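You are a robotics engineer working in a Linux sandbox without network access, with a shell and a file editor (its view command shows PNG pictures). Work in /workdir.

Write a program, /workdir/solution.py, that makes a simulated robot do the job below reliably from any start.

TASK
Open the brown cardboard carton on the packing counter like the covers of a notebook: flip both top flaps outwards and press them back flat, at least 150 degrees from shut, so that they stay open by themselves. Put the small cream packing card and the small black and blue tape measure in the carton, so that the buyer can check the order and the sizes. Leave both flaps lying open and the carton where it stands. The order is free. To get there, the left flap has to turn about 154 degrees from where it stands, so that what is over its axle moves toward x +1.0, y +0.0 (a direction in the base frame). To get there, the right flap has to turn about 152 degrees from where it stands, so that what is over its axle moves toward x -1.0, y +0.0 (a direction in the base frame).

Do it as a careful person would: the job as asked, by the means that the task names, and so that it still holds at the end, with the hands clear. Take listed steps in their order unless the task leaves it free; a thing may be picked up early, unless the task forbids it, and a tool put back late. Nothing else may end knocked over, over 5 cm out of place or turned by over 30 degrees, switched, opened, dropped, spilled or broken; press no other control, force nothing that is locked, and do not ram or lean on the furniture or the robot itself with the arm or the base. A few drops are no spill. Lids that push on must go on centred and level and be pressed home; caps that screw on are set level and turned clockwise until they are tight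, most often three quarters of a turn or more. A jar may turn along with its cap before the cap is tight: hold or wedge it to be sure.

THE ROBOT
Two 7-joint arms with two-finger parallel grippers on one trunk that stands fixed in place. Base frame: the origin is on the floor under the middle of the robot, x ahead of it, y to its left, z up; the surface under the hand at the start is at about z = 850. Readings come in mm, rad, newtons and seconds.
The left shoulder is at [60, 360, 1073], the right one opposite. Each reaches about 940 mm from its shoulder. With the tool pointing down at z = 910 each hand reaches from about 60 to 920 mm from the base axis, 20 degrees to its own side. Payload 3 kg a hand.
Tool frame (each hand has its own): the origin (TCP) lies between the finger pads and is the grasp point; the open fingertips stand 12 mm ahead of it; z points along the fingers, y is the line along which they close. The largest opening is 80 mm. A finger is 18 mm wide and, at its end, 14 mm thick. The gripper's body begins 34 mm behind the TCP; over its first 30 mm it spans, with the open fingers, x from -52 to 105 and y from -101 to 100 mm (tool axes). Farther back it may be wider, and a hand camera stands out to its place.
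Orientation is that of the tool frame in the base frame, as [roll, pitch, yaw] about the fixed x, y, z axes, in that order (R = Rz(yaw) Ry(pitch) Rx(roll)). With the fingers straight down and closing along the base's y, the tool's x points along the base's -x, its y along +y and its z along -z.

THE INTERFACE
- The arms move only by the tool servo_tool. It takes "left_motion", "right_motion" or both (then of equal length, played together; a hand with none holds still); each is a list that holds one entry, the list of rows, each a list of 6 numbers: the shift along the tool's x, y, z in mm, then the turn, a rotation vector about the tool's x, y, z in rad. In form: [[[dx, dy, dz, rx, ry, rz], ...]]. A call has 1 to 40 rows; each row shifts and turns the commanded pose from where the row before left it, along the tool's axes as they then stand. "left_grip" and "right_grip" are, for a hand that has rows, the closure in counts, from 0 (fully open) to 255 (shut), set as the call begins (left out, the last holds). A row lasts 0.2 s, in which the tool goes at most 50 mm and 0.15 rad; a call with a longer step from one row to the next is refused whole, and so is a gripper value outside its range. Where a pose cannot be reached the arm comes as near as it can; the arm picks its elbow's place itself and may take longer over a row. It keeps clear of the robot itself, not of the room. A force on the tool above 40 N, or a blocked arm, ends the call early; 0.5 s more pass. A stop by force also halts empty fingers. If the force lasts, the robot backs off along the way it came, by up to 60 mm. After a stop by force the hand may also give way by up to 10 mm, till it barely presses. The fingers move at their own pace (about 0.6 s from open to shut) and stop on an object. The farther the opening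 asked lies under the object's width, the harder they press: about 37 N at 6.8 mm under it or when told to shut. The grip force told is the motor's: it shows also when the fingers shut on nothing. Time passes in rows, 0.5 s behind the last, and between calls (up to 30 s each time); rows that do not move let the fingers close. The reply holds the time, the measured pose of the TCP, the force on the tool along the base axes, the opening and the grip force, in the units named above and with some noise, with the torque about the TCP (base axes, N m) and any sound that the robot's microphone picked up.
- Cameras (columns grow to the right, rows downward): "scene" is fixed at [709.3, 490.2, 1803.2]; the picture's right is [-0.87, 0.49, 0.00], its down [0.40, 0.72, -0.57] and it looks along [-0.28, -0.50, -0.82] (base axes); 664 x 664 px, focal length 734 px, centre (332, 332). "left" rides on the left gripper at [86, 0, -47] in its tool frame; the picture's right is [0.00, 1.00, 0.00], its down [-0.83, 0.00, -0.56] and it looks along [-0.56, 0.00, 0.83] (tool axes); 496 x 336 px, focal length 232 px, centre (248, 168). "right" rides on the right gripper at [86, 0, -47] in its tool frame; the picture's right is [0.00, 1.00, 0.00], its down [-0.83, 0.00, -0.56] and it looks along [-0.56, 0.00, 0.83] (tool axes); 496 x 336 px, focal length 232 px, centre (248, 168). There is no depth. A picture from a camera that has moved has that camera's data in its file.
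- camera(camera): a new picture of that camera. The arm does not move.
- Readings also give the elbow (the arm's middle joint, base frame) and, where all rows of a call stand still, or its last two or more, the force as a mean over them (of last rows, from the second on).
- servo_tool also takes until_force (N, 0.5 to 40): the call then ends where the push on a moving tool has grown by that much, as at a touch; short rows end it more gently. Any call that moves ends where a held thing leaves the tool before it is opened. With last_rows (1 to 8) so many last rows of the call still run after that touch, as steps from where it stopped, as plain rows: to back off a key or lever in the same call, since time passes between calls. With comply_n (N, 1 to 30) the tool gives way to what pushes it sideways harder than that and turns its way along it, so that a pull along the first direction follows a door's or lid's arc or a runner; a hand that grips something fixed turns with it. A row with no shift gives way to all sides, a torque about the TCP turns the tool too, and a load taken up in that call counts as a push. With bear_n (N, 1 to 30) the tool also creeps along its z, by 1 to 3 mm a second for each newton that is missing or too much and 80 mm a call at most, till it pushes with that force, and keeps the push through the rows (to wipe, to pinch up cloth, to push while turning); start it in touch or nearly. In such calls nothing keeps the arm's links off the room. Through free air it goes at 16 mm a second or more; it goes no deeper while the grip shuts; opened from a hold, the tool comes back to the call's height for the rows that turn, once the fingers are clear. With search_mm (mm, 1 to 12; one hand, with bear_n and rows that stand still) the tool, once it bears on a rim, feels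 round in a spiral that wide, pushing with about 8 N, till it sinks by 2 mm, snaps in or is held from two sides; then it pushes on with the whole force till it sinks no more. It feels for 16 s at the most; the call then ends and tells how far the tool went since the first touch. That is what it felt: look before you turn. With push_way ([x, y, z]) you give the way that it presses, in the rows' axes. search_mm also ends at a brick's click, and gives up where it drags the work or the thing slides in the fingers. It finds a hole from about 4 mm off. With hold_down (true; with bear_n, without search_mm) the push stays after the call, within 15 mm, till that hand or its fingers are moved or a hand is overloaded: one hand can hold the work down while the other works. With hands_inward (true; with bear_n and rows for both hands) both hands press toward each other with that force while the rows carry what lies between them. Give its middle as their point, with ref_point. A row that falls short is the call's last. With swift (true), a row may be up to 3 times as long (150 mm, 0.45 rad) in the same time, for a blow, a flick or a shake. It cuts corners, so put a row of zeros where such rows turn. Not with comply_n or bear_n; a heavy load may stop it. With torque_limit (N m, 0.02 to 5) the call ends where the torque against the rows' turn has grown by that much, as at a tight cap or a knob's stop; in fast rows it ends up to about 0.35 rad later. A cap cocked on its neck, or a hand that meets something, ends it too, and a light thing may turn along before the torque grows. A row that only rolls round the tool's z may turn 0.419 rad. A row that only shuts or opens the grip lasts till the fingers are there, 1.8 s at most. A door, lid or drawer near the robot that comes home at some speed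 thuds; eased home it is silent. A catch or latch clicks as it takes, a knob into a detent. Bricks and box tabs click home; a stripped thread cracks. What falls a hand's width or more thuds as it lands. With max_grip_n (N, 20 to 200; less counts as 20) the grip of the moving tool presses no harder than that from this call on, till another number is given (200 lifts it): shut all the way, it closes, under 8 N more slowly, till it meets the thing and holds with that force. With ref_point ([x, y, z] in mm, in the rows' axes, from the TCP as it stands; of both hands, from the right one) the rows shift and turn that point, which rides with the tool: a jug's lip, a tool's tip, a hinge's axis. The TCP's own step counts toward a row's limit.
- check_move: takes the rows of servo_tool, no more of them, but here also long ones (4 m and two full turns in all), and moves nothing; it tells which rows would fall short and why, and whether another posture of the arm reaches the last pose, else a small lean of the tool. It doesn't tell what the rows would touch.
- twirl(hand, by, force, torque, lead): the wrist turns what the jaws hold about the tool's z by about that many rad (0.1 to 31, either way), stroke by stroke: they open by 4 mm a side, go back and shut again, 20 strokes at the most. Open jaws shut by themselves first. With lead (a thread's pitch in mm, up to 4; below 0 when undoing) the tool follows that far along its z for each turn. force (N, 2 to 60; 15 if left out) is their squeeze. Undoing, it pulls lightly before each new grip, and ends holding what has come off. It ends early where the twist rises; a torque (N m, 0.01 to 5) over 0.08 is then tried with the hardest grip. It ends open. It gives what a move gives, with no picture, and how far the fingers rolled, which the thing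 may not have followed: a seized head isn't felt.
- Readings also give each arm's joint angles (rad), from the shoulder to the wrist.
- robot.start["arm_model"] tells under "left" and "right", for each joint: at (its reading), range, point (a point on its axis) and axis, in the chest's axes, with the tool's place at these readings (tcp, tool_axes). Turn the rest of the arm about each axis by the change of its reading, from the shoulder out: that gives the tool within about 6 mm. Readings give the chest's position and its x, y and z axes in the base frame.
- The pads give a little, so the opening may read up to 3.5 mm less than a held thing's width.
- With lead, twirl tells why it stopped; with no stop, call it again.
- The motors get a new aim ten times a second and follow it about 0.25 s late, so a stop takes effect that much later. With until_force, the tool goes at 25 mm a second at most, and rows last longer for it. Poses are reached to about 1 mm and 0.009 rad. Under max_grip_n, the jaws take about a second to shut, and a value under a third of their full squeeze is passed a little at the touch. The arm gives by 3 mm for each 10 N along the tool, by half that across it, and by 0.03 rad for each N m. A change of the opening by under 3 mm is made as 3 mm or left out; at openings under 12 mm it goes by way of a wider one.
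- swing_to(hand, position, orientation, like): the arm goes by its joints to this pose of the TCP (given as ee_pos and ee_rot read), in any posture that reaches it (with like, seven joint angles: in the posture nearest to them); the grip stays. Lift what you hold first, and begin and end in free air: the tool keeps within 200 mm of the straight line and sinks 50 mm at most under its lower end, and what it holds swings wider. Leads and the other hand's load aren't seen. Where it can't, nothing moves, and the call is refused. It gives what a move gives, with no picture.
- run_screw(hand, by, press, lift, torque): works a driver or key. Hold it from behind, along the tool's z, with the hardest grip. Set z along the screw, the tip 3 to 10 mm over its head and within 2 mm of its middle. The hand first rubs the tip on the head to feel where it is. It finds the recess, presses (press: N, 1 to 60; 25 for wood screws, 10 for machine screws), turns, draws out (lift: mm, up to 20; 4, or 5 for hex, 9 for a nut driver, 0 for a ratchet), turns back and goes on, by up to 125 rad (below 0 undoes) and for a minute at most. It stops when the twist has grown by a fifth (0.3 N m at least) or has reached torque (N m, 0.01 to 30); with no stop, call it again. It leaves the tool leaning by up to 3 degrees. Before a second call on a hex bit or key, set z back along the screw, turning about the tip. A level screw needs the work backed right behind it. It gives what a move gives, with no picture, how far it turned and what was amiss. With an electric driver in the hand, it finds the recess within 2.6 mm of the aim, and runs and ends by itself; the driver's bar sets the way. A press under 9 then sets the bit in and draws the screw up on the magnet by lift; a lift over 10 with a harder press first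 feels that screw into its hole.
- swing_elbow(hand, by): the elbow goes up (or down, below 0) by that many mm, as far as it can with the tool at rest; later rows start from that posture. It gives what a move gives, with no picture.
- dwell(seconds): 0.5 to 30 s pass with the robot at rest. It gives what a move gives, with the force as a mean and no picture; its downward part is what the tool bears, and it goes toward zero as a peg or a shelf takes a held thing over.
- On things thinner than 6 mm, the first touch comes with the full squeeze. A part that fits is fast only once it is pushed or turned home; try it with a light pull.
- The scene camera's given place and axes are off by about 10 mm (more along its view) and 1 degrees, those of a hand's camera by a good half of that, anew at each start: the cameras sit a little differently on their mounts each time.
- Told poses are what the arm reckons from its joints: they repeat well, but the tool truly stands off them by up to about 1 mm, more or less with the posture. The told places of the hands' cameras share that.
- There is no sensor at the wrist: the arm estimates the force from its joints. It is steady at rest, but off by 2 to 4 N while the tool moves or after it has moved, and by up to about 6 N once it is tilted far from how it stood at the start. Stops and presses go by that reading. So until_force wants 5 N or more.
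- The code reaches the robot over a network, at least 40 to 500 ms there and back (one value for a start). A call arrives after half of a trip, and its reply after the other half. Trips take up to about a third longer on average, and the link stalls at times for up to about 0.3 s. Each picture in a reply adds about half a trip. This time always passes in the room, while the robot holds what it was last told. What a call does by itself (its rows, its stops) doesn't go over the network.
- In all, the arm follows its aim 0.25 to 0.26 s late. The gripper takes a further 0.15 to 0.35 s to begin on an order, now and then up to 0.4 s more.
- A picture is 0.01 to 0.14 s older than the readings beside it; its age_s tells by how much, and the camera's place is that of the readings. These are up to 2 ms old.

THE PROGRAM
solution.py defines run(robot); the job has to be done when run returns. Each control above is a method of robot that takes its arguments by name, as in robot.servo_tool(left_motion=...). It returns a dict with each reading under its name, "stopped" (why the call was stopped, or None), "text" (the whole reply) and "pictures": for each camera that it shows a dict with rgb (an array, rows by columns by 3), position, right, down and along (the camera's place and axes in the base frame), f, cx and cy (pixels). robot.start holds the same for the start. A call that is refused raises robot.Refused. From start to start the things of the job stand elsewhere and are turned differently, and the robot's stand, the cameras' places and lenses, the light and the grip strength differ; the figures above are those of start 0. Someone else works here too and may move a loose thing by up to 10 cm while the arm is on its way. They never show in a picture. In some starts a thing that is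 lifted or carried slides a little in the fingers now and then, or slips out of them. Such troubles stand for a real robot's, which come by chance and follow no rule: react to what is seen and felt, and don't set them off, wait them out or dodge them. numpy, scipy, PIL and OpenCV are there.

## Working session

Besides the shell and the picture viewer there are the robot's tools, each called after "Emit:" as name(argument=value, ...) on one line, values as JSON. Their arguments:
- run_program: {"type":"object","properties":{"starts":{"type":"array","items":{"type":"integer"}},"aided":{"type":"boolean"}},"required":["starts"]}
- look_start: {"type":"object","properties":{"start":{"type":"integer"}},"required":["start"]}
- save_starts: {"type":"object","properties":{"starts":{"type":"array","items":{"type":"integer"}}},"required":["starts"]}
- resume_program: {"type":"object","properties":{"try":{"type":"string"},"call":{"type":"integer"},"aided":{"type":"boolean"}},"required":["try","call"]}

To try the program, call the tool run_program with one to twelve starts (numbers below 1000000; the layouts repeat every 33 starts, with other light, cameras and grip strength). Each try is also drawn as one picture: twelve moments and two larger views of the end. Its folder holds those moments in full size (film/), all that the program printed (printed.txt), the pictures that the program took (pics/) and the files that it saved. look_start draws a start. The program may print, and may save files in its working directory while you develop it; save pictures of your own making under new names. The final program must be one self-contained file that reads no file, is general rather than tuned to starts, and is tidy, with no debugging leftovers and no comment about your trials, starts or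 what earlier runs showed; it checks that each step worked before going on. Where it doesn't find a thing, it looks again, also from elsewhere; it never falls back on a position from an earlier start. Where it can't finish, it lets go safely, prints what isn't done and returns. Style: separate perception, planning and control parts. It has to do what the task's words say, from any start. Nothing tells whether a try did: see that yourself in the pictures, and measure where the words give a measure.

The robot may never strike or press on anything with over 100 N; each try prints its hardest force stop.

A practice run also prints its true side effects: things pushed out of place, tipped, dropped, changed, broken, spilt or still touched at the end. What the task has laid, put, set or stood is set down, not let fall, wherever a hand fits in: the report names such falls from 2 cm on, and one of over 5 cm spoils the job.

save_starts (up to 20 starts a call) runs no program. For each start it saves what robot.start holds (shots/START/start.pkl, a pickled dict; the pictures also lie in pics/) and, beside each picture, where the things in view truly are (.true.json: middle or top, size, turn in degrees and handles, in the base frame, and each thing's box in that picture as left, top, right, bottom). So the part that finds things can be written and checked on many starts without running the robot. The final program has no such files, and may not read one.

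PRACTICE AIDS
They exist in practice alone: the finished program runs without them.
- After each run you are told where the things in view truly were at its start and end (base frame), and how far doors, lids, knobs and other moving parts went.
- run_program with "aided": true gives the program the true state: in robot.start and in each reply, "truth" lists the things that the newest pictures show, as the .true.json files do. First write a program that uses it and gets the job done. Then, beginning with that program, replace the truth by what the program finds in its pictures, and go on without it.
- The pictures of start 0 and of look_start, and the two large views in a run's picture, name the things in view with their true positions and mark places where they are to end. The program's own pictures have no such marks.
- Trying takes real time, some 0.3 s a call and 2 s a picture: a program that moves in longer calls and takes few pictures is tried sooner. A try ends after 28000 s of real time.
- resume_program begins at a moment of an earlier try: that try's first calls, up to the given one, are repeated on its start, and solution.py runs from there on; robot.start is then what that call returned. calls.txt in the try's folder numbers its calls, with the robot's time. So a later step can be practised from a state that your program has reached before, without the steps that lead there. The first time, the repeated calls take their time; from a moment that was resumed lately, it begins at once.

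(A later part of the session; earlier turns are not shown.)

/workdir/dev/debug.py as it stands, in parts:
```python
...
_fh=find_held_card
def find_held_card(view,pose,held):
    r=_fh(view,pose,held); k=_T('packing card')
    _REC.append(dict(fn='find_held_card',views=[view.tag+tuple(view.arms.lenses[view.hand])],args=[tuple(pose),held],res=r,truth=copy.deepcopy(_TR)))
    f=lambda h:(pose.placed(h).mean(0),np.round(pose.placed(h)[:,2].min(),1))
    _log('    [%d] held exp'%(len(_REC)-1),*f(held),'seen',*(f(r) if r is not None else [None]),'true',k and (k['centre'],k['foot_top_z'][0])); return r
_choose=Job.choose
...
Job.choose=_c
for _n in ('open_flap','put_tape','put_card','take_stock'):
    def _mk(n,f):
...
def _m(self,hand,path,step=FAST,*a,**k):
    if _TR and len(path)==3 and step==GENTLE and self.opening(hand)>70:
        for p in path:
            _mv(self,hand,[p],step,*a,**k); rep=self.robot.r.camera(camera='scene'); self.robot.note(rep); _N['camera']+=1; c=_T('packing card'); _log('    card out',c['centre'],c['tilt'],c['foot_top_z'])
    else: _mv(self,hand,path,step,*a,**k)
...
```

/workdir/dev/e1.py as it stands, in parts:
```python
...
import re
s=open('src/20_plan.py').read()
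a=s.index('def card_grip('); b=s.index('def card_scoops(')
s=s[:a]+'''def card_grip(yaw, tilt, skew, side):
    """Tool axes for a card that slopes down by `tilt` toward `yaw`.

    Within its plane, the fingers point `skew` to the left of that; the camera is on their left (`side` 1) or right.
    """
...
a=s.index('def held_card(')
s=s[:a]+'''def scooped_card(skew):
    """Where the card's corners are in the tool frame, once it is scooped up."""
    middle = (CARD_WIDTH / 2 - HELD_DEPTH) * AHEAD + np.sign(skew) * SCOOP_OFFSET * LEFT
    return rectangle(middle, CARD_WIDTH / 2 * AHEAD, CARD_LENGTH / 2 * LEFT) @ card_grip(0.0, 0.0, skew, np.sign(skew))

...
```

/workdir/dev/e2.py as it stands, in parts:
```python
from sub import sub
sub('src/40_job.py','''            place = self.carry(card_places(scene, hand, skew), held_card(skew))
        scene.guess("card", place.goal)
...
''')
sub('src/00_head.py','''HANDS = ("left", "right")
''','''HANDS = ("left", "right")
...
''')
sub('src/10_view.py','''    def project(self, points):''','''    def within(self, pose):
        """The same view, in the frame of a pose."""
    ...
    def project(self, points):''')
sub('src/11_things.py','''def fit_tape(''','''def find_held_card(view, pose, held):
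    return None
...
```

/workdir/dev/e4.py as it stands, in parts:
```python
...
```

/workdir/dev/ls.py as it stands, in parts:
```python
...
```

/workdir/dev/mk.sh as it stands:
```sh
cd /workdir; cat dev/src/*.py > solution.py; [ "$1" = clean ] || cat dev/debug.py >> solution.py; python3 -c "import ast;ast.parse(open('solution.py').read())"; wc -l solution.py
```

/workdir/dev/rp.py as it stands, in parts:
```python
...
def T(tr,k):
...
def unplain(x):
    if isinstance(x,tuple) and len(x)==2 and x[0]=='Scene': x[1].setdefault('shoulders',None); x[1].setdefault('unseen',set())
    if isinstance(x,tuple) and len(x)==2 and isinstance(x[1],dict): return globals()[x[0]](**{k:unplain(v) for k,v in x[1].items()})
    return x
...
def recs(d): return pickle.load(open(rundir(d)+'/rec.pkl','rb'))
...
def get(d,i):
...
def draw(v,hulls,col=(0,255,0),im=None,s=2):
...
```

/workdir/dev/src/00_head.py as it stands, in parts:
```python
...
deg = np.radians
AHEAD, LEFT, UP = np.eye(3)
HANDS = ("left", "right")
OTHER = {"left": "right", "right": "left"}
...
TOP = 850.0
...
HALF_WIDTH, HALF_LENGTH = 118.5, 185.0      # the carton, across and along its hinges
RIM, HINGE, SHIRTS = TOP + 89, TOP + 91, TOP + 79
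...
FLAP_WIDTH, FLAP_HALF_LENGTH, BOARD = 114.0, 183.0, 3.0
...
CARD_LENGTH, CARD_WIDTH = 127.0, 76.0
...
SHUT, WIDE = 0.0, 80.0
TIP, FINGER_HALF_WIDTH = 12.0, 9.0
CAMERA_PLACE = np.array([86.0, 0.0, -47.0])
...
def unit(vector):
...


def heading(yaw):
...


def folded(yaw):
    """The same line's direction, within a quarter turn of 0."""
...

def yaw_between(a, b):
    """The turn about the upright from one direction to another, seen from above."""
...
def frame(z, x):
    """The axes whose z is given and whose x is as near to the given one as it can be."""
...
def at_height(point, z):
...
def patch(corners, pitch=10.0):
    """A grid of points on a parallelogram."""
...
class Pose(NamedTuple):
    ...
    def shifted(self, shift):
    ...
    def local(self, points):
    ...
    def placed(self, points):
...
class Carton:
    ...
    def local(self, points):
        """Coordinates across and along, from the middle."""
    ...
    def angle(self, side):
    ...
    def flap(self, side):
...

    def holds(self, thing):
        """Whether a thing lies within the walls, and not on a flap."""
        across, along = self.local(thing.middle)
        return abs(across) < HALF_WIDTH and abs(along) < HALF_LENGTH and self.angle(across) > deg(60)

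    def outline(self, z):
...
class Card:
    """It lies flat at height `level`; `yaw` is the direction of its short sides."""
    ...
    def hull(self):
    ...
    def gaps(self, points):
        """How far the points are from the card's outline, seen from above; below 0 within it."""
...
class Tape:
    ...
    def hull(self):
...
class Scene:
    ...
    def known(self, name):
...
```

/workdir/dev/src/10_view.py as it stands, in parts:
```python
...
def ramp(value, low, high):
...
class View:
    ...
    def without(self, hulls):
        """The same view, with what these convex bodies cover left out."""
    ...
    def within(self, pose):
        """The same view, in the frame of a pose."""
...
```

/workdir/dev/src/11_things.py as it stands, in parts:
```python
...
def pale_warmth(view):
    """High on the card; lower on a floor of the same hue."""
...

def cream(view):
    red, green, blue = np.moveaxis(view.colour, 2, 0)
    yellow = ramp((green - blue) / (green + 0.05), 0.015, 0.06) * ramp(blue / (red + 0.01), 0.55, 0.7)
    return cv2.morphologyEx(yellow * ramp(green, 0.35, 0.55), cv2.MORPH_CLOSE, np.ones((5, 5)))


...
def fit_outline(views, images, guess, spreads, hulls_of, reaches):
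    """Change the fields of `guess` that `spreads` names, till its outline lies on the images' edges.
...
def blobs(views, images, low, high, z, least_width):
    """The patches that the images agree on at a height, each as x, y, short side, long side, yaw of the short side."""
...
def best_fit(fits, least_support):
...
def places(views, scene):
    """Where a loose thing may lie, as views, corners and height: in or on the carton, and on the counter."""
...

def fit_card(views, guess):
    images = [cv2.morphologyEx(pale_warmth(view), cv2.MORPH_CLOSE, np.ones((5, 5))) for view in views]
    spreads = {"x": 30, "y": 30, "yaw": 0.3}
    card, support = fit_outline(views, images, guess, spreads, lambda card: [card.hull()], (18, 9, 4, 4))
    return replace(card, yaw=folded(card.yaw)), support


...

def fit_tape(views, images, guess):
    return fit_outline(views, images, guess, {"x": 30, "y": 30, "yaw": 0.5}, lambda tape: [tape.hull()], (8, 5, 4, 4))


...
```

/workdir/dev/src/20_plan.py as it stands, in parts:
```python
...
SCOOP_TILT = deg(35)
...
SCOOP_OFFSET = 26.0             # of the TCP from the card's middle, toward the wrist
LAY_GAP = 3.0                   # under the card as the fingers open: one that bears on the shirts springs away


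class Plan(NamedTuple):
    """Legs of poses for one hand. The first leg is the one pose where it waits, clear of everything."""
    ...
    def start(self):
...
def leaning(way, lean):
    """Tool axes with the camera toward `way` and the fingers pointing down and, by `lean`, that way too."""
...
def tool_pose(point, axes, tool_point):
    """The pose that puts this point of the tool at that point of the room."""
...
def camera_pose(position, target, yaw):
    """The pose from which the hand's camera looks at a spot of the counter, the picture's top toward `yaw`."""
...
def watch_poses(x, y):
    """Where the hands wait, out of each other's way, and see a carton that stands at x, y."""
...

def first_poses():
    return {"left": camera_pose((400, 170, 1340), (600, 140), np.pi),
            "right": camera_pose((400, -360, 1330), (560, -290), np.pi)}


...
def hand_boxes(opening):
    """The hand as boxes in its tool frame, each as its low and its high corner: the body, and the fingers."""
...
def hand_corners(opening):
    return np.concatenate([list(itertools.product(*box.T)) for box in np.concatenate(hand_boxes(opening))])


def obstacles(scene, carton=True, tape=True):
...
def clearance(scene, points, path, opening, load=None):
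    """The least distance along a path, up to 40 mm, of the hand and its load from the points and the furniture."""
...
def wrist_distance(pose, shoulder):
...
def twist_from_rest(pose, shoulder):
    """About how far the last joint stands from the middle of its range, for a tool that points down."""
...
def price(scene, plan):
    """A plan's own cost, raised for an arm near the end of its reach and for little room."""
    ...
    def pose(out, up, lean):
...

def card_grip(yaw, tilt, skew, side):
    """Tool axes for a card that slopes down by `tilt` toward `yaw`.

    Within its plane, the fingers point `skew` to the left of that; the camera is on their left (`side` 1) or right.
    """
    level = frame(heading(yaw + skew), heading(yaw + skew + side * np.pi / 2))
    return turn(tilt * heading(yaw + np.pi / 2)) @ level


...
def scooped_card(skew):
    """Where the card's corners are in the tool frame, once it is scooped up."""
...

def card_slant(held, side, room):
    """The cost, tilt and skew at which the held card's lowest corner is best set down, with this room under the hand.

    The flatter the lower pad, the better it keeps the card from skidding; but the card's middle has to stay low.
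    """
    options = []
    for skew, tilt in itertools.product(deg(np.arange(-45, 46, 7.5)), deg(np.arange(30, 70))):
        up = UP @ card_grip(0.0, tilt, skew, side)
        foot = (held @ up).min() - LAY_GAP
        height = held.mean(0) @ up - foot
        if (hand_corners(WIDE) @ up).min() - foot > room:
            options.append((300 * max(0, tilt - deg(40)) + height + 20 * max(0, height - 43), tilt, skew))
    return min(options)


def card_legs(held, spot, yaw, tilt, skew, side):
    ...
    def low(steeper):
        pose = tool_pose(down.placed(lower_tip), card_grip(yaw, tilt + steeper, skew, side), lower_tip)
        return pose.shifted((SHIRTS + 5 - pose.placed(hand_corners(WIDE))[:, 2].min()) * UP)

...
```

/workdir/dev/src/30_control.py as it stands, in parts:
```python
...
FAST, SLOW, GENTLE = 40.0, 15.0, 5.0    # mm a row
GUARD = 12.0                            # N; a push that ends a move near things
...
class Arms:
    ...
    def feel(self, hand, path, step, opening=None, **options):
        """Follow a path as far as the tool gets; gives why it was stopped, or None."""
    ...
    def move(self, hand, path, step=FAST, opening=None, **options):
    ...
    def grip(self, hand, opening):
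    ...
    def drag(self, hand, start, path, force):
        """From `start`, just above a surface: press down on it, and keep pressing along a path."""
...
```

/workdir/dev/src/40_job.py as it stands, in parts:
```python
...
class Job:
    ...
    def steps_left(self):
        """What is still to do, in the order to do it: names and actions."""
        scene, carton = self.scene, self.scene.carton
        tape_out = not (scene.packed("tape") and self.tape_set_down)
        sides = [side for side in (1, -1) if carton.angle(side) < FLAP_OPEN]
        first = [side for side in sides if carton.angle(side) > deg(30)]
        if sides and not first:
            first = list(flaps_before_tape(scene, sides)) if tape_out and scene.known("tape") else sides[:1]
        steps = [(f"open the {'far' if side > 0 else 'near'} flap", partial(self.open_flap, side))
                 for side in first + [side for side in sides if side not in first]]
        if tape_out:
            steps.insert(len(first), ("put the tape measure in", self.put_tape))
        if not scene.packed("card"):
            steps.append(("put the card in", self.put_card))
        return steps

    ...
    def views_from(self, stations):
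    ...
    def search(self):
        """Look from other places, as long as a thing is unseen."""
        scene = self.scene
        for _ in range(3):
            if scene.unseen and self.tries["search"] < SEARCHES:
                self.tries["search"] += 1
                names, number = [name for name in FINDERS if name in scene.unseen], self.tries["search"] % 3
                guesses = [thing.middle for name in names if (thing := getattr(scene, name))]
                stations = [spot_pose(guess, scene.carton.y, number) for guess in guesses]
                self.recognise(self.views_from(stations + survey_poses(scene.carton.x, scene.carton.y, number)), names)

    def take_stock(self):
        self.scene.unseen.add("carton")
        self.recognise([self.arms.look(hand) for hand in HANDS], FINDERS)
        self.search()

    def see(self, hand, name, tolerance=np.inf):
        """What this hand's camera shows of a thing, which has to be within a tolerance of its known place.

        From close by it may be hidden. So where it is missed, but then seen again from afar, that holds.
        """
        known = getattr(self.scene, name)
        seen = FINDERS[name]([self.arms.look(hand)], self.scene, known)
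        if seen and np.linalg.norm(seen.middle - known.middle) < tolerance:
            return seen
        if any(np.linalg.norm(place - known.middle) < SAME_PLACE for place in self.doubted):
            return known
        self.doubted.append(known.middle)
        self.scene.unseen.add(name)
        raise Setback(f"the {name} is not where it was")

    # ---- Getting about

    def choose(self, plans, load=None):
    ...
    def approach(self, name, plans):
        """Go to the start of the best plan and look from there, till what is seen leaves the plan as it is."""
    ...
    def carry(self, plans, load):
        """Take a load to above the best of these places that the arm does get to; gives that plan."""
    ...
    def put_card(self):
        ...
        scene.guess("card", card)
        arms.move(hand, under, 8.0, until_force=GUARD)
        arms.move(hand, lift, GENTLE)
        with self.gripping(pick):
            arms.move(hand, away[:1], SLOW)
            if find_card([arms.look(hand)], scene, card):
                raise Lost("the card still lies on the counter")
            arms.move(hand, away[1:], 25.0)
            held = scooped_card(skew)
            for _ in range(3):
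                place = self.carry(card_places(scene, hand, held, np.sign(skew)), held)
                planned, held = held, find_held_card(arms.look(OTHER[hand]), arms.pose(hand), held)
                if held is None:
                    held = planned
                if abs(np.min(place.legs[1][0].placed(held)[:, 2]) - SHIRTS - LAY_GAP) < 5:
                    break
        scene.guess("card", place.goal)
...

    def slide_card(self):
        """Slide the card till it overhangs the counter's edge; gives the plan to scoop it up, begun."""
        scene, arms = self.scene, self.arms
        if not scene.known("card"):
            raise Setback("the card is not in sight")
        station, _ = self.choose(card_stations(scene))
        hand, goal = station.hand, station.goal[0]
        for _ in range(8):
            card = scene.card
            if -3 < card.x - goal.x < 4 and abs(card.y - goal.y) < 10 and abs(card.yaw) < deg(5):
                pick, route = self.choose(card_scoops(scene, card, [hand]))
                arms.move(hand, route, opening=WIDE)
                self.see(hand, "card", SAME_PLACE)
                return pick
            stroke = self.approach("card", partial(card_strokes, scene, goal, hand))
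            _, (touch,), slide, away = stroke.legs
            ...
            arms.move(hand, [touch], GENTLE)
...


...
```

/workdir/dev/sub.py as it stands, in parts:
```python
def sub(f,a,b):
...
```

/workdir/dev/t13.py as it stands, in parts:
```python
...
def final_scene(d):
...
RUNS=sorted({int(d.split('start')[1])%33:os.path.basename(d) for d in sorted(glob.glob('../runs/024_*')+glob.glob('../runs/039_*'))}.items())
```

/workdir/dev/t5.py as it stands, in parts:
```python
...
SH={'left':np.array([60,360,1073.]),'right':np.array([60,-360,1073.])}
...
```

```bash
cd /workdir; for s in 16 18 20 21 22 24; do echo == $s; grep -E "held exp|    card " runs/042_start$s/log.txt | cut -c1-170; done; python3 dev/ls.py 042_start18 042_start21 042_start24 | cut -c1-140 | awk '!/find_card [0-9]+ None/' | head -90
```

```text
== 16
    [24] held exp [ 614.4    1.7 1043. ] 1002.8 seen None true ([615.0, -2.0, 1041.0], 1003.0)
    card before [616.0, -4.0, 972.0] 38 [933.0, 1010.0]
    card after [606.0, -21.0, 951.0] 19 [927.0, 975.0]
    card out [605.0, -20.0, 946.0] 15 [927.0, 965.0]
    card out [609.0, -20.0, 946.0] 16 [926.0, 965.0]
    card out [604.0, -19.0, 941.0] 11 [927.0, 954.0]
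== 18
    [37] held exp [ 615.9  -11.4 1042. ] 1003.5 seen None true ([625.0, -14.0, 1040.0], 997.0)
    card before [626.0, -15.0, 970.0] 39 [927.0, 1013.0]
    card after [643.0, 29.0, 954.0] 28 [922.0, 986.0]
    card out [643.0, 28.0, 953.0] 27 [922.0, 983.0]
    card out [642.0, 27.0, 951.0] 25 [923.0, 980.0]
    card out [641.0, 27.0, 949.0] 24 [923.0, 976.0]
== 20
    [24] held exp [ 566.3   59.  1042.9] 1002.8 seen None true ([571.0, 57.0, 1040.0], 1002.0)
    card before [571.0, 56.0, 969.0] 38 [931.0, 1007.0]
    card after [563.0, 54.0, 946.0] 27 [929.0, 964.0]
    card out [562.0, 55.0, 942.0] 20 [929.0, 956.0]
    card out [564.0, 57.0, 939.0] 15 [929.0, 949.0]
    card out [563.0, 57.0, 930.0] 0 [929.0, 930.0]
== 21
    [28] held exp [ 579.6   51.1 1042.5] 1004.1 seen None true ([577.0, 48.0, 1044.0], 1006.0)
    card before [580.0, 46.0, 972.0] 40 [934.0, 1010.0]
    card after [596.0, 53.0, 930.0] 0 [929.0, 930.0]
    card out [596.0, 53.0, 930.0] 0 [929.0, 930.0]
    card out [596.0, 53.0, 930.0] 0 [929.0, 930.0]
    card out [596.0, 53.0, 930.0] 0 [929.0, 930.0]
== 22
    [21] held exp [ 617.2   63.9 1039.2] 1001.9 seen None true ([614.0, 65.0, 1042.0], 1005.0)
    card before [615.0, 65.0, 972.0] 39 [935.0, 1009.0]
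    card after [604.0, 68.0, 944.0] 38 [918.0, 970.0]
    card out [608.0, 64.0, 939.0] 34 [915.0, 962.0]
    card out [608.0, 64.0, 939.0] 34 [915.0, 962.0]
    card out [608.0, 64.0, 939.0] 34 [915.0, 962.0]
== 24
    [29] held exp [ 636.1    6.2 1041. ] 1002.4 seen None true ([633.0, 4.0, 1042.0], 1004.0)
    card before [635.0, 1.0, 973.0] 39 [935.0, 1011.0]
    card after [626.0, 6.0, 948.0] 29 [929.0, 967.0]
    card out [624.0, 9.0, 944.0] 22 [929.0, 959.0]
    card out [623.0, 12.0, 944.0] 23 [929.0, 960.0]
    card out [619.0, 15.0, 930.0] 1 [929.0, 931.0]
== 042_start18
open_flap 1 
open_flap -1 
put_tape 
 plan left [703.8 319. 971. ] z [-0.0, 0.0, -1.0] cost 104 room 8 open 54 0.5s 
 plan left [704.5 318.5 971. ] z [-0.0, 0.0, -1.0] cost 104 room 7 open 54 0.4s 
 plan left [704.9 319.5 971. ] z [-0.0, 0.0, -1.0] cost 105 room 6 open 54 0.6s 
 [15] find_tape 1 [708.4 322.1 883.5] 129 True err [4.4 2.1 0.5 9.2] 0.2s 
put_card 
 SETBACK the card did not come to the edge 
put_card 
 SETBACK the card is not where it was 
put_card 
 [37] held exp [ 615.9 -11.4 1042. ] 1003.5 seen None true ([625.0, -14.0, 1040.0], 997.0) 
 card before [626.0, -15.0, 970.0] 39 [927.0, 1013.0] 
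 card after [643.0, 29.0, 954.0] 28 [922.0, 986.0] 
 card out [643.0, 28.0, 953.0] 27 [922.0, 983.0] 
 card out [642.0, 27.0, 951.0] 25 [923.0, 980.0] 
 card out [641.0, 27.0, 949.0] 24 [923.0, 976.0] 
put_card 
 SETBACK the card is not in sight 
put_card 
 SETBACK the card is not in sight 
put_card 
 SETBACK the card is not in sight 
put_card 
 SETBACK the card is not in sight 
put_card 
 SETBACK the card is not in sight 
END {'all': 318, 'servo_tool': 135, 'camera': 162, 'check_move': 26} 518s 
== 042_start21
open_flap 1 
open_flap -1 
put_tape 
put_card 
 plan right [ 263.9 -191.4 939.4] z [0.57, -0.72, -0.4] cost 79 room 6 open 80 3.5s 
 plan right [ 432.7 -319.2 969.4] z [-0.5, -0.0, -0.87] cost 0 room 4 open 80 0.9s 
 plan right [ 432.9 -319.6 969.4] z [-0.5, 0.0, -0.87] cost 0 room 4 open 80 0.9s 
 plan right [ 339.7 -257.4 968.4] z [-0.26, -0.01, -0.97] cost 16 room 4 open 80 0.5s 
 plan right [ 339.9 -257.5 968.4] z [-0.26, -0.01, -0.97] cost 16 room 4 open 80 0.4s 
 SETBACK the card did not come to the edge 
put_card 
 plan right [ 263.9 -192.5 939.4] z [0.57, -0.72, -0.4] cost 65 room 6 open 80 3.8s 
 plan right [ 267.3 -192.5 939.4] z [0.63, -0.64, -0.44] cost 65 room 9 open 80 0.4s 
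 plan right [ 551.9 59.7 1064.6] z [0.75, -0.26, -0.61] cost 50 room 8 open 80 1.1s 
 [28] held exp [ 579.6 51.1 1042.5] 1004.1 seen None true ([577.0, 48.0, 1044.0], 1006.0) 
 card before [580.0, 46.0, 972.0] 40 [934.0, 1010.0] 
 card after [596.0, 53.0, 930.0] 0 [929.0, 930.0] 
 card out [596.0, 53.0, 930.0] 0 [929.0, 930.0] 
 card out [596.0, 53.0, 930.0] 0 [929.0, 930.0] 
 card out [596.0, 53.0, 930.0] 0 [929.0, 930.0] 
END {'all': 135, 'servo_tool': 73, 'camera': 47, 'check_move': 20} 319s 
== 042_start24
open_flap 1 
 SETBACK the right hand fell short 
open_flap -1 
 [9] find_tape 2 [428.3 390.6 883.5] 29 True err [-0.7 -4.4 0.5 8.1] 0.2s 
put_tape 
 [12] find_tape 1 [429.8 389.2 883.5] 11 True err [ 0.8 -5.8 0.5 -10.1] 0.4s 
 SETBACK it has slipped out of the fingers 
put_tape 
 plan left [433.6 320.3 961.5] z [0.06, -0.34, -0.94] cost 233 room 32 open 80 1.1s 
 plan left [434.2 321.2 961.5] z [0.04, -0.34, -0.94] cost 233 room 33 open 80 0.5s 
put_card 
 plan right [ 612.5 21.8 1064.6] z [0.66, -0.44, -0.61] cost 59 room 8 open 80 1.1s 
 [29] held exp [ 636.1 6.2 1041. ] 1002.4 seen None true ([633.0, 4.0, 1042.0], 1004.0) 
 card before [635.0, 1.0, 973.0] 39 [935.0, 1011.0] 
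 card after [626.0, 6.0, 948.0] 29 [929.0, 967.0] 
 card out [624.0, 9.0, 944.0] 22 [929.0, 959.0] 
 card out [623.0, 12.0, 944.0] 23 [929.0, 960.0] 
 card out [619.0, 15.0, 930.0] 1 [929.0, 931.0] 
END {'all': 130, 'servo_tool': 73, 'camera': 40, 'check_move': 22} 326s 
```

```bash
cd /workdir/dev; cat > t21.py <<'E'
exec(open('/workdir/dev/rp.py').read())
ims=[]
for s in (16,18,21,24):
    d=f'042_start{s}'; R=recs(d); i=[k for k,r in enumerate(R) if r['fn']=='find_held_card'][0]
    (v,),(pose,held),r=get(d,i); pose=Pose(*pose)
    im=draw(v,[pose.placed(held)],s=3); c=(v.project(pose.position)*3).astype(int)
    cr=cv2.resize((cream(v)*255).astype(np.uint8),None,fx=3,fy=3)
    y0,x0=max(c[1]-170,0),max(c[0]-170,0)
    ims.append(np.vstack([im[y0:y0+340,x0:x0+340],np.dstack([cr]*3)[y0:y0+340,x0:x0+340]]))
cv2.imwrite('../pics/a.png',np.hstack(ims)[...,::-1])
E
python3 t21.py
```

```text
Traceback (most recent call last):
  File "/workdir/dev/t21.py", line 5, in <module>
    (v,),(pose,held),r=get(d,i); pose=Pose(*pose)
                       ~~~^^^^^
  File "<string>", line 18, in get
  File "<string>", line 9, in unplain
ValueError: The truth value of an array with more than one element is ambiguous. Use a.any() or a.all()
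```

View /workdir/pics/a.png

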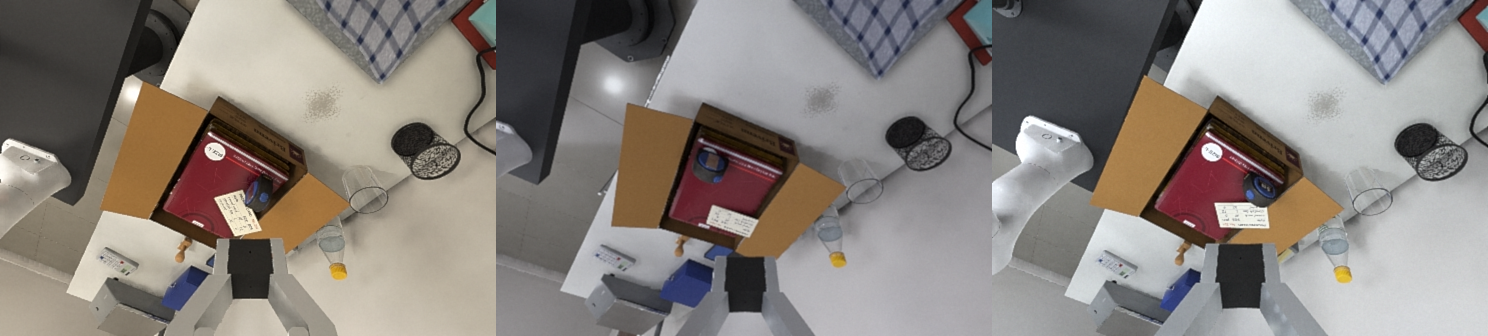

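```bash
cd /workdir/dev; sed -i "s/len(x)==2 and x\[0\]=='Scene'/len(x)==2 and isinstance(x[0],str) and x[0]=='Scene'/" rp.py; python3 t21.py
```

```text
(no output)
```

View /workdir/pics/a.png

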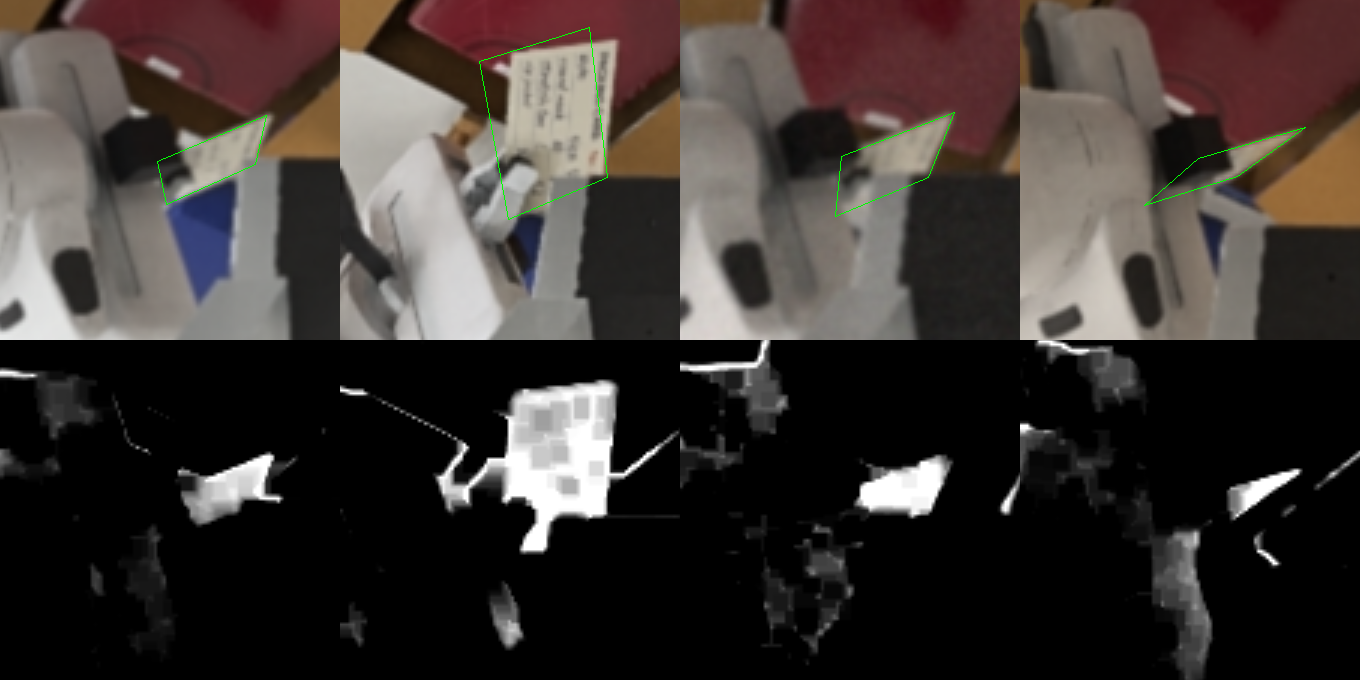

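```bash
cd /workdir/dev; cat > e3.py <<'E'
from sub import sub
s=open('src/20_plan.py').read()
a=s.index('def card_slant(')
s=s[:a]+'''def card_shows(scene, hand, skew):
    """Hold the card over the carton, its face toward the other hand's camera."""
    spot = scene.carton.point(-30, 0, 1060)
    for shift, swing in itertools.product((0, 50), deg([0, 20, -20])):
        position = spot - shift * unit(at_height(spot - scene.shoulders[hand], 0))
        yaw = yaw_between(AHEAD, position - scene.shoulders[hand]) + np.sign(skew) * swing
        pose = Pose(position, card_grip(yaw, SCOOP_TILT, skew, np.sign(skew)))
        room = clearance(scene, obstacles(scene), [pose], SHUT, scooped_card(skew))
        yield Plan(hand, [[pose]], SHUT, 0.2 * shift + 40 * abs(swing), room)


def card_legs(carton, side, along, tilt, held, facing):
    """Stand an edge of the held card on a flap, close to its hinge; once the fingers are open, let the card
    down on the lower one and draw that out. Also gives where it then lies.

    An edge that is stood on the soft shirts digs in or springs away.
    """
    middles = (held + np.roll(held, 1, axis=0)) / 2
    foot = max(middles, key=lambda middle: unit(middle - held.mean(0))[2] + 0.004 * CARD_LENGTH
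               - 0.008 * np.linalg.norm(middle - held.mean(0)))
    outward = foot - held.mean(0)
    yaw, skew = carton.yaw + (side < 0) * np.pi, -facing * np.arctan2(outward[0], outward[2])
    way, spot = heading(yaw), carton.draped(carton.point(side * (HALF_WIDTH + LAY_OVERLAP), along, 0))
    down = tool_pose(spot + LAY_GAP * UP, card_grip(yaw, tilt, skew, facing), foot)

    pad = -facing * WIDE / 2 * LEFT
    low = tool_pose(spot - (np.hypot(foot @ unit(outward), WIDE / 2) + 1) * way, card_grip(yaw, max(tilt, deg(60)), skew, facing), pad)
    low = low.shifted((SHIRTS + 6 - low.placed(hand_corners(WIDE))[:, 2].min()) * UP)
    out = low.shifted(-26 * way)
    x, y, _ = spot - np.linalg.norm(outward) * way
    short_edge = np.linalg.norm(outward) > CARD_WIDTH / 2 + 1
    return ([[down.shifted(60 * UP)], [down], [low, out], [out.shifted(110 * UP)]],
            Card(x, y, folded(yaw + short_edge * np.pi / 2), SHIRTS))


def card_places(scene, hand, held, facing):
    """The wrist is to stay bent to the side to which it was bent for the scoop: a straight wrist runs into its stops."""
    points = obstacles(scene)
    for side, along, tilt in itertools.product((1, -1), (0, -30, 30, -60, 60), deg(np.arange(30, 75, 8))):
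        legs, goal = card_legs(scene.carton, side, along, tilt, held, facing)
        down = legs[1][0]
        if down.placed(hand_corners(WIDE))[:, 2].min() < SHIRTS + 5:
            continue
        height = down.placed(held.mean(0))[2] - HINGE
        apart = goal.gaps(scene.tape.hull()).min() if scene.tape else 40
        bend = facing * yaw_between(down.position - scene.shoulders[hand], down.axes[:, 2])
        cost = height + 20 * max(0, height - 46) + 150 * max(0, deg(35) - bend) + 3 * max(0, 35 - apart)
        yield Plan(hand, legs, WIDE, cost, clearance(scene, points, [pose for leg in legs for pose in leg], WIDE), goal)


def card_wipes(scene):
    """Press on the outermost part of a card that lies on a flap, and draw it over the hinge onto the shirts."""
    carton, card = scene.carton, scene.card
    side, face = np.sign(carton.local(card.middle)[0]), patch(card.hull(), 2.0)
    outs = side * carton.local(face)[:, 0] - HALF_WIDTH
    spot, inward = face[outs > outs.max() - 14].mean(0), -side * carton.across
    hinge = spot + max(0, side * carton.local(spot)[0] - HALF_WIDTH) * inward
    shift = (outs.max() + WIPE_BEYOND) * inward
    goal = replace(card, x=card.x + shift[0], y=card.y + shift[1])
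    points = obstacles(scene, carton=False)
    for way, lean in itertools.product((inward, -inward), deg([15, 30, 45])):
        track = [tool_pose(point, leaning(way, lean), (-FINGER_HALF_WIDTH, 0, TIP))
                 for point in (carton.draped(spot) + 4 * UP, at_height(hinge, HINGE + 5), at_height(spot + shift, HINGE + 2))]
        legs = [[track[0].shifted(100 * UP)], track[:1], track[1:], [track[-1].shifted(100 * UP)]]
        room = clearance(scene, points, [legs[0][0]] + track, SHUT)
        for hand in HANDS:
            cost = 60 * abs(lean - deg(15 if way is inward else 35)) + 30 * twist_from_rest(track[0], scene.shoulders[hand])
            yield Plan(hand, legs, SHUT, cost, room, goal)


'''
s=s.replace('''LAY_GAP = 3.0                   # under the card as the fingers open: one that bears on the shirts springs away
''','''LAY_OVERLAP, LAY_GAP = 18.0, 3.0    # of the card's edge, beyond a flap's hinge and above the flap as the fingers open
WIPE_BEYOND = 22.0              # how far within the hinge that edge is then drawn
''').replace('''def card_grip(yaw, tilt, skew, side):''','''def card_grip(yaw, tilt, skew, facing):''').replace('(`side` 1) or right','(`facing` 1) or right').replace('skew + side * np.pi / 2))','skew + facing * np.pi / 2))')
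s=s.replace('''def first_poses():''','''def watch_pose_on(hand, carton, point):
    """The pose that turns a waiting hand's camera to a point over the carton."""
    eye = watch_poses(carton.x, carton.y)[hand].placed(CAMERA_PLACE)
    target = eye + (point - eye) * (eye[2] - TOP) / (eye[2] - point[2])
    return camera_pose(eye, target, deg(125 if hand == "left" else 235))


def first_poses():''')
open('src/20_plan.py','w').write(s)

sub('src/00_head.py','''    def holds(self, thing):
        """Whether a thing lies within the walls, and not on a flap."""
        across, along = self.local(thing.middle)
        return abs(across) < HALF_WIDTH and abs(along) < HALF_LENGTH and self.angle(across) > deg(60)
''','''    def bears(self, thing):
        """Whether a thing's middle is over the inside of the carton, or of an open flap."""
        across, along = self.local(thing.middle)
        width = HALF_WIDTH + FLAP_WIDTH * max(0, -np.cos(self.angle(across)))
        return abs(across) < width and abs(along) < HALF_LENGTH and self.angle(across) > deg(60)

    def holds(self, thing):
        """Whether a thing lies within the walls, with no part of it on a flap."""
        return self.bears(thing) and np.abs(self.local(thing.hull())[:, 0]).max() < HALF_WIDTH + 2

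    def draped(self, points):
        """The points, let down on the shirts or on an open flap."""
        across = self.local(points)[..., :1]
        out, slope = np.abs(across) - HALF_WIDTH, -np.tan(np.where(across > 0, self.plus_angle, self.minus_angle))
        z = np.interp(out, (-5, 0), (SHIRTS, HINGE + BOARD / 2)) + np.maximum(out, 0) * np.clip(slope, 0, 1)
        return np.concatenate([points[..., :2], z], axis=-1)
''')
s=open('src/11_things.py').read()
a=s.index('def fit_card('); b=s.index('def fit_tape(')
s=s[:a]+'''def fit_card(views, images, guess, hull_of=Card.hull):
    spreads = {"x": 30, "y": 30, "yaw": 0.3}
    card, support = fit_outline(views, images, guess, spreads, lambda card: [hull_of(card)], (18, 9, 4, 4))
    return replace(card, yaw=folded(card.yaw)), support


def fit_lying_card(views, guess, carton):
    if guess.level == TOP:
        return fit_card(views, [unlettered(pale_warmth(view)) for view in views], guess)
    return fit_card(views, [cream(view) for view in views], guess, lambda card: carton.draped(card.hull()))


def card_guesses(views, low, high, level):
    patches = blobs(views, [cream(view) for view in views], low, high, level, 25)
    return [Card(x, y, yaw, level) for x, y, short, long, yaw in patches if 70 < long < 170 and short < 110]


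def search_card(views, scene):
    for some, low, high, level in places(views, scene):
        for guess in card_guesses(some, low, high, level):
            if scene.carton.bears(guess) if level == SHIRTS else not scene.carton.holds(guess):
                yield fit_lying_card(some, guess, scene.carton)


def find_card(views, scene, last=None):
    """The card: near where it is expected, or else wherever it lies, even if glare hides it in most of the views."""
    return (last and best_fit([fit_lying_card(views, last, scene.carton)], 0.6)
            or best_fit(search_card(views, scene), 0.5)
            or best_fit([fit for view in views for fit in search_card([view], scene)], 0.65))


def find_held_card(view, pose):
    """The corners, in the tool frame, of the card in the fingers of a hand at this pose; or None."""
    between_pads = Pose(pose.position, np.roll(pose.axes, 1, axis=1))
    views = [view.without(pose.placed(hand_corners(SHUT))).within(between_pads)]
    guesses = [replace(guess, yaw=guess.yaw + twist) for guess in card_guesses(views, (-100, -170), (170, 170), 0.0)
               for twist in deg([0, -25, 25, 90])]
    fits = [fit_card(views, [cream(view)], guess) for guess in guesses]
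    card = best_fit([fit for fit in fits if fit[0].gaps(np.zeros((1, 3))) < 15], 0.6)
    return card and np.roll(card.hull(), -1, axis=1)


'''+s[b:]
open('src/11_things.py','w').write(s)
sub('src/10_view.py','''def cream(view):''','''def unlettered(image):
    return cv2.morphologyEx(image, cv2.MORPH_CLOSE, np.ones((5, 5)))


def cream(view):''')
sub('src/10_view.py','''cv2.morphologyEx(yellow * ramp(green, 0.35, 0.55), cv2.MORPH_CLOSE, np.ones((5, 5)))''','''unlettered(yellow * ramp(green, 0.35, 0.55))''')
sub('src/20_plan.py','''    return np.concatenate([list(itertools.product(*box.T)) for box in np.concatenate(hand_boxes(opening))])''','''    return np.array([list(itertools.product(*box.T)) for box in np.concatenate(hand_boxes(opening))])''')
s=open('src/20_plan.py').read().replace('hand_corners(WIDE))[:, 2]','hand_corners(WIDE))[..., 2]'); open('src/20_plan.py','w').write(s)

s=open('src/40_job.py').read()
a=s.index('            held = scooped_card(skew)'); b=s.index('    def slide_card(')
s=s[:a]+'''            for _ in range(3):
                held = self.inspect_card(hand, skew)
                place = self.carry(card_places(scene, hand, held, np.sign(skew)), held)
                if not arms.feel(hand, place.legs[1], SLOW, until_force=GUARD):
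                    break
                arms.move(hand, place.legs[0], SLOW)
        scene.guess("card", place.goal)
        arms.grip(hand, WIDE)
        arms.move(hand, place.legs[2], GENTLE)
        arms.move(hand, place.legs[3])

    def inspect_card(self, hand, skew):
        """Show the card, which may have slid in the fingers, to the other hand; gives its corners in the tool frame."""
        arms, other, scooped = self.arms, OTHER[hand], scooped_card(skew)
        self.carry(card_shows(self.scene, hand, skew), scooped)
        view, = self.views_from([{other: watch_pose_on(other, self.scene.carton, arms.pose(hand).position)}])
        held = find_held_card(view, arms.pose(hand))
        return scooped if held is None else held

    def wipe_card(self):
        wipe = self.approach("card", partial(card_wipes, self.scene))
        arms, hand = self.arms, wipe.hand
        _, (touch,), slide, away = wipe.legs
        arms.move(hand, [touch.shifted(15 * UP)], 25.0)
        arms.move(hand, [touch], GENTLE)
        self.scene.guess("card", wipe.goal)
        arms.drag(hand, touch, slide, 6.0)
        arms.move(hand, away, 25.0)

'''+s[b:]
s=s.replace('''            steps.append(("put the card in", self.put_card))
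''','''            on_flap = scene.known("card") and scene.card.level == SHIRTS
            steps.append(("wipe the card in", self.wipe_card) if on_flap else ("put the card in", self.put_card))
''')
open('src/40_job.py','w').write(s)
sub('debug.py','''def find_held_card(view,pose,held):
    r=_fh(view,pose,held); k''','''def find_held_card(view,pose):
    r=_fh(view,pose); held=scooped_card(1); k''')
sub('debug.py',"held exp'%(len(_REC)-1),*f(held),'seen'","held'%(len(_REC)-1),'seen'")
sub('debug.py','len(path)==3 and step==GENTLE','len(path)==2 and step==GENTLE')
sub('debug.py',"'put_card','take_stock'","'put_card','wipe_card','take_stock'")
E
python3 e3.py; sh mk.sh; grep -n "holds(" src/*.py; cat > t20.py <<'E'
exec(open('/workdir/dev/t13.py').read())
for s,d in RUNS+[(s,f'042_start{s}') for s in (16,18,20,21,22,24)]:
    sc=final_scene(d); out=f'{s:2d} {sc.carton.x:.0f} {sc.carton.y:4.0f} {np.degrees(sc.carton.yaw):3.0f}'
    for sk in (40,-30,-46):
        ps=sorted((p for p in card_places(sc,'right',scooped_card(deg(sk)),np.sign(sk)) if p.room>0),key=lambda p:price(sc,p))
        p=ps[0]; dn=p.legs[1][0]
        out+=' | %4.0f r%2.0f t%2.0f %4.0f %3.0f w%.0f'%(price(sc,p),p.room,np.degrees(np.arccos(abs(dn.axes[2,1]))),*sc.carton.local(p.goal.middle),max(wrist_distance(q,SH['right']) for q in p.path))
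    sc.card=p.goal; w=min(card_wipes(sc),key=lambda p:price(sc,p))
    print(out,'wipe',w.hand[0],round(price(sc,w)),np.round(w.start.axes[0,2],1))
print(np.round([q.position for q in p.path]))
E
python3 t20.py
```

```text
1750 solution.py
src/00_head.py:190:    def holds(self, thing):
src/00_head.py:283:        return name not in self.unseen and self.carton.holds(getattr(self, name))
src/11_things.py:206:            if scene.carton.bears(guess) if level == SHIRTS else not scene.carton.holds(guess):
 0 520  101  -1 |   47 r21 t70   98 -60 w505 |   48 r16 t46   98 -60 w605 |  278 r20 t70  -98  30 w486 wipe l 11 -0.5
 1 536  106   3 |   44 r21 t70   99 -60 w533 |   46 r17 t46   99 -60 w615 |  292 r20 t70  -99  30 w506 wipe l 10 -0.5
 2 512   52   0 |   44 r21 t70   98 -30 w492 |   39 r22 t54   99 -60 w582 |   80 r 8 t70   99 -60 w674 wipe l 11 -0.3
 3 600   59   3 |   43 r33 t62   98 -60 w548 |   40 r20 t54   98 -60 w644 |  325 r19 t70  -98 -30 w511 wipe l 7 -0.5
 4 534   61  -3 |   45 r20 t70   99 -60 w492 |   51 r15 t46   99 -60 w587 |  281 r20 t70  -99  30 w470 wipe l 11 -0.5
 5 580   31  37 |   37 r35 t46   98   0 w590 |   49 r19 t70   99 -60 w638 |   54 r17 t70   99 -60 w649 wipe l 36 -0.2
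 6 631   81  77 |   63 r34 t46   98  60 w693 |   74 r21 t70   98 -60 w659 |  151 r 4 t70   98  -0 w615 wipe l 24 -0.1
 7 590   88 -20 |   86 r21 t70   99 -60 w495 |   45 r17 t46   99 -60 w666 |  240 r19 t70  -99  30 w514 wipe l 28 -0.5
 8 447   74 -46 |   55 r14 t46  -98 -60 w629 |   63 r14 t70   99 -60 w612 |   64 r14 t70   99 -60 w665 wipe l 25 -0.2
 9 510  140  19 |   43 r32 t62   99  30 w582 |   40 r21 t54   99 -60 w627 |  187 r 6 t70   99 -60 w717 wipe l 2 -0.2
10 671  -34  -3 |   42 r33 t62   98 -30 w578 |   35 r21 t46   98 -60 w631 |  318 r20 t70  -98  60 w562 wipe l 12 -0.5
11 567   25 -59 |   44 r36 t46  -98 -60 w680 |   35 r27 t46   99 -60 w659 |  139 r20 t70  -99 -30 w409 wipe r 14 0.1
12 663  -37 -69 |  222 r 9 t70   98  60 w549 |  210 r 8 t70  -98  30 w552 |  183 r 6 t70  -98  30 w517 wipe r 90 -0.3
13 576   17  14 |   37 r35 t46   98 -60 w525 |   41 r19 t46   98 -60 w573 |   85 r 7 t70   98 -60 w675 wipe r 68 0.5
14 645   38  12 |   36 r36 t46   98 -60 w592 |   41 r20 t54   98 -60 w654 |  365 r19 t70  -98 -30 w574 wipe l 15 -0.5
15 466  -50  -1 |   42 r34 t62   99 -60 w377 |   36 r24 t46   99 -60 w463 |  253 r 1 t62   99 -60 w548 wipe l 36 -0.3
23 698   42 -61 |  180 r22 t70   98  60 w618 |  187 r20 t70  -98  60 w647 |  177 r12 t70  -98  60 w610 wipe l 47 0.1
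25 707  -39  74 |  282 r21 t70  -98 -60 w590 |  112 r14 t70   98 -60 w648 | 1333 r 6 t70  -99  60 w746 wipe r 10 -0.1
16 575   60   1 |   44 r21 t70   98  -0 w567 |   40 r20 t54   98 -60 w629 |  267 r 0 t46   98 -60 w654 wipe r 61 0.5
18 611    6  -2 |   42 r33 t62   98 -60 w525 |   36 r20 t46   98 -60 w604 |  305 r20 t70  -98  60 w526 wipe l 12 -0.5
20 512  104  17 |   40 r35 t54   98 -60 w516 |   49 r19 t70   98 -60 w662 |   83 r 7 t62   98 -60 w667 wipe l 1 -0.2
21 559   77  17 |   36 r36 t46   99 -60 w544 |   42 r19 t54   99 -60 w612 |  149 r 5 t70   99 -60 w701 wipe l 25 -0.2
22 607  138 -22 |   98 r20 t70   99 -60 w528 |  135 r35 t46   99 -60 w717 |  230 r19 t70  -98  60 w585 wipe l 33 -0.5
24 627   37  -3 |   49 r30 t62   98 -60 w547 |   40 r20 t46   98 -60 w635 |  235 r 2 t46   98 -60 w681 wipe r 61 0.5
[[ 714.   -1. 1061.]
 [ 714.   -1. 1001.]
 [ 715.  -27.  977.]
 [ 689.  -26.  977.]
 [ 689.  -26. 1087.]]Traceback (most recent call last):
  File "/workdir/dev/e3.py", line 156, in <module>
    sub('src/10_view.py','''def cream(view):''','''def unlettered(image):
    ~~~^^^^^^^^^^^^^^^^^^^^^^^^^^^^^^^^^^^^^^^^^^^^^^^^^^^^^^^^^^^^^^^^^^
        return cv2.morphologyEx(image, cv2.MORPH_CLOSE, np.ones((5, 5)))
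        ^^^^^^^^^^^^^^^^^^^^^^^^^^^^^^^^^^^^^^^^^^^^^^^^^^^^^^^^^^^^^^^^
    
    
    
    
    def cream(view):''')
    ^^^^^^^^^^^^^^^^^^^^
  File "/workdir/dev/sub.py", line 2, in sub
    f='/workdir/dev/'+f; s=open(f).read(); assert s.count(a)==1,(f,a,s.count(a)); open(f,'w').write(s.replace(a,b))
                                                  ^^^^^^^^^^^^^
AssertionError: ('/workdir/dev/src/10_view.py', 'def cream(view):', 0)
```

```bash
cd /workdir/dev; python3 - <<'E'
s=open('e3.py').read()
a=s.index("sub('src/10_view.py','''def cream")
open('e4.py','w').write("from sub import sub\n"+s[a:].replace("src/10_view.py","src/11_things.py"))
E
python3 e4.py; sh mk.sh; cat > t21.py <<'E'
exec(open('/workdir/dev/rp.py').read())
for s in (16,18,20,21,22,24):
    d=f'042_start{s}'; R=recs(d); i=[k for k,r in enumerate(R) if r['fn']=='find_held_card'][0]
    (v,),(pose,held),r=get(d,i); pose=Pose(*pose); h=find_held_card(v,pose); k=T(r['truth'],'packing card')
    print(s,None if h is None else (pose.placed(h).mean(0)-k['centre'],pose.placed(h)[:,2].min()-k['foot_top_z'][0]))
E
python3 t21.py; python3 t7.py card 039_start1 039_start14 039_start15 039_start5 039_start6 2>&1 | tail -12
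```

```text
1768 solution.py
16 None
18 None
20 None
21 None
22 None
24 None
039_start13 26 1 138 [330.0, -437.0, 888.0] None True
039_start14 28 1 113 [427.0, -423.0, 892.0] None True
039_start14 31 2 561 [718.0, -15.0, 937.0] [ 1.5  0.2 -7.5 -1.1] False
039_start14 28 1 113 [427.0, -423.0, 892.0] None True
039_start14 31 2 561 [718.0, -15.0, 937.0] [ 1.5  0.2 -7.5 -1.1] False
039_start15 28 1 111 [279.0, -505.0, 891.0] None True
039_start15 31 2 580 [555.0, -50.0, 940.0] [  1.2  -0.5 -10.5  -0.8] False
039_start15 28 1 111 [279.0, -505.0, 891.0] None True
039_start15 31 2 580 [555.0, -50.0, 940.0] [  1.2  -0.5 -10.5  -0.8] False
039_start5 26 1 124 [376.0, -440.0, 891.0] None True
039_start6 28 1 121 [426.0, -231.0, 891.0] None True
146 calls 26 bad old None 20
```

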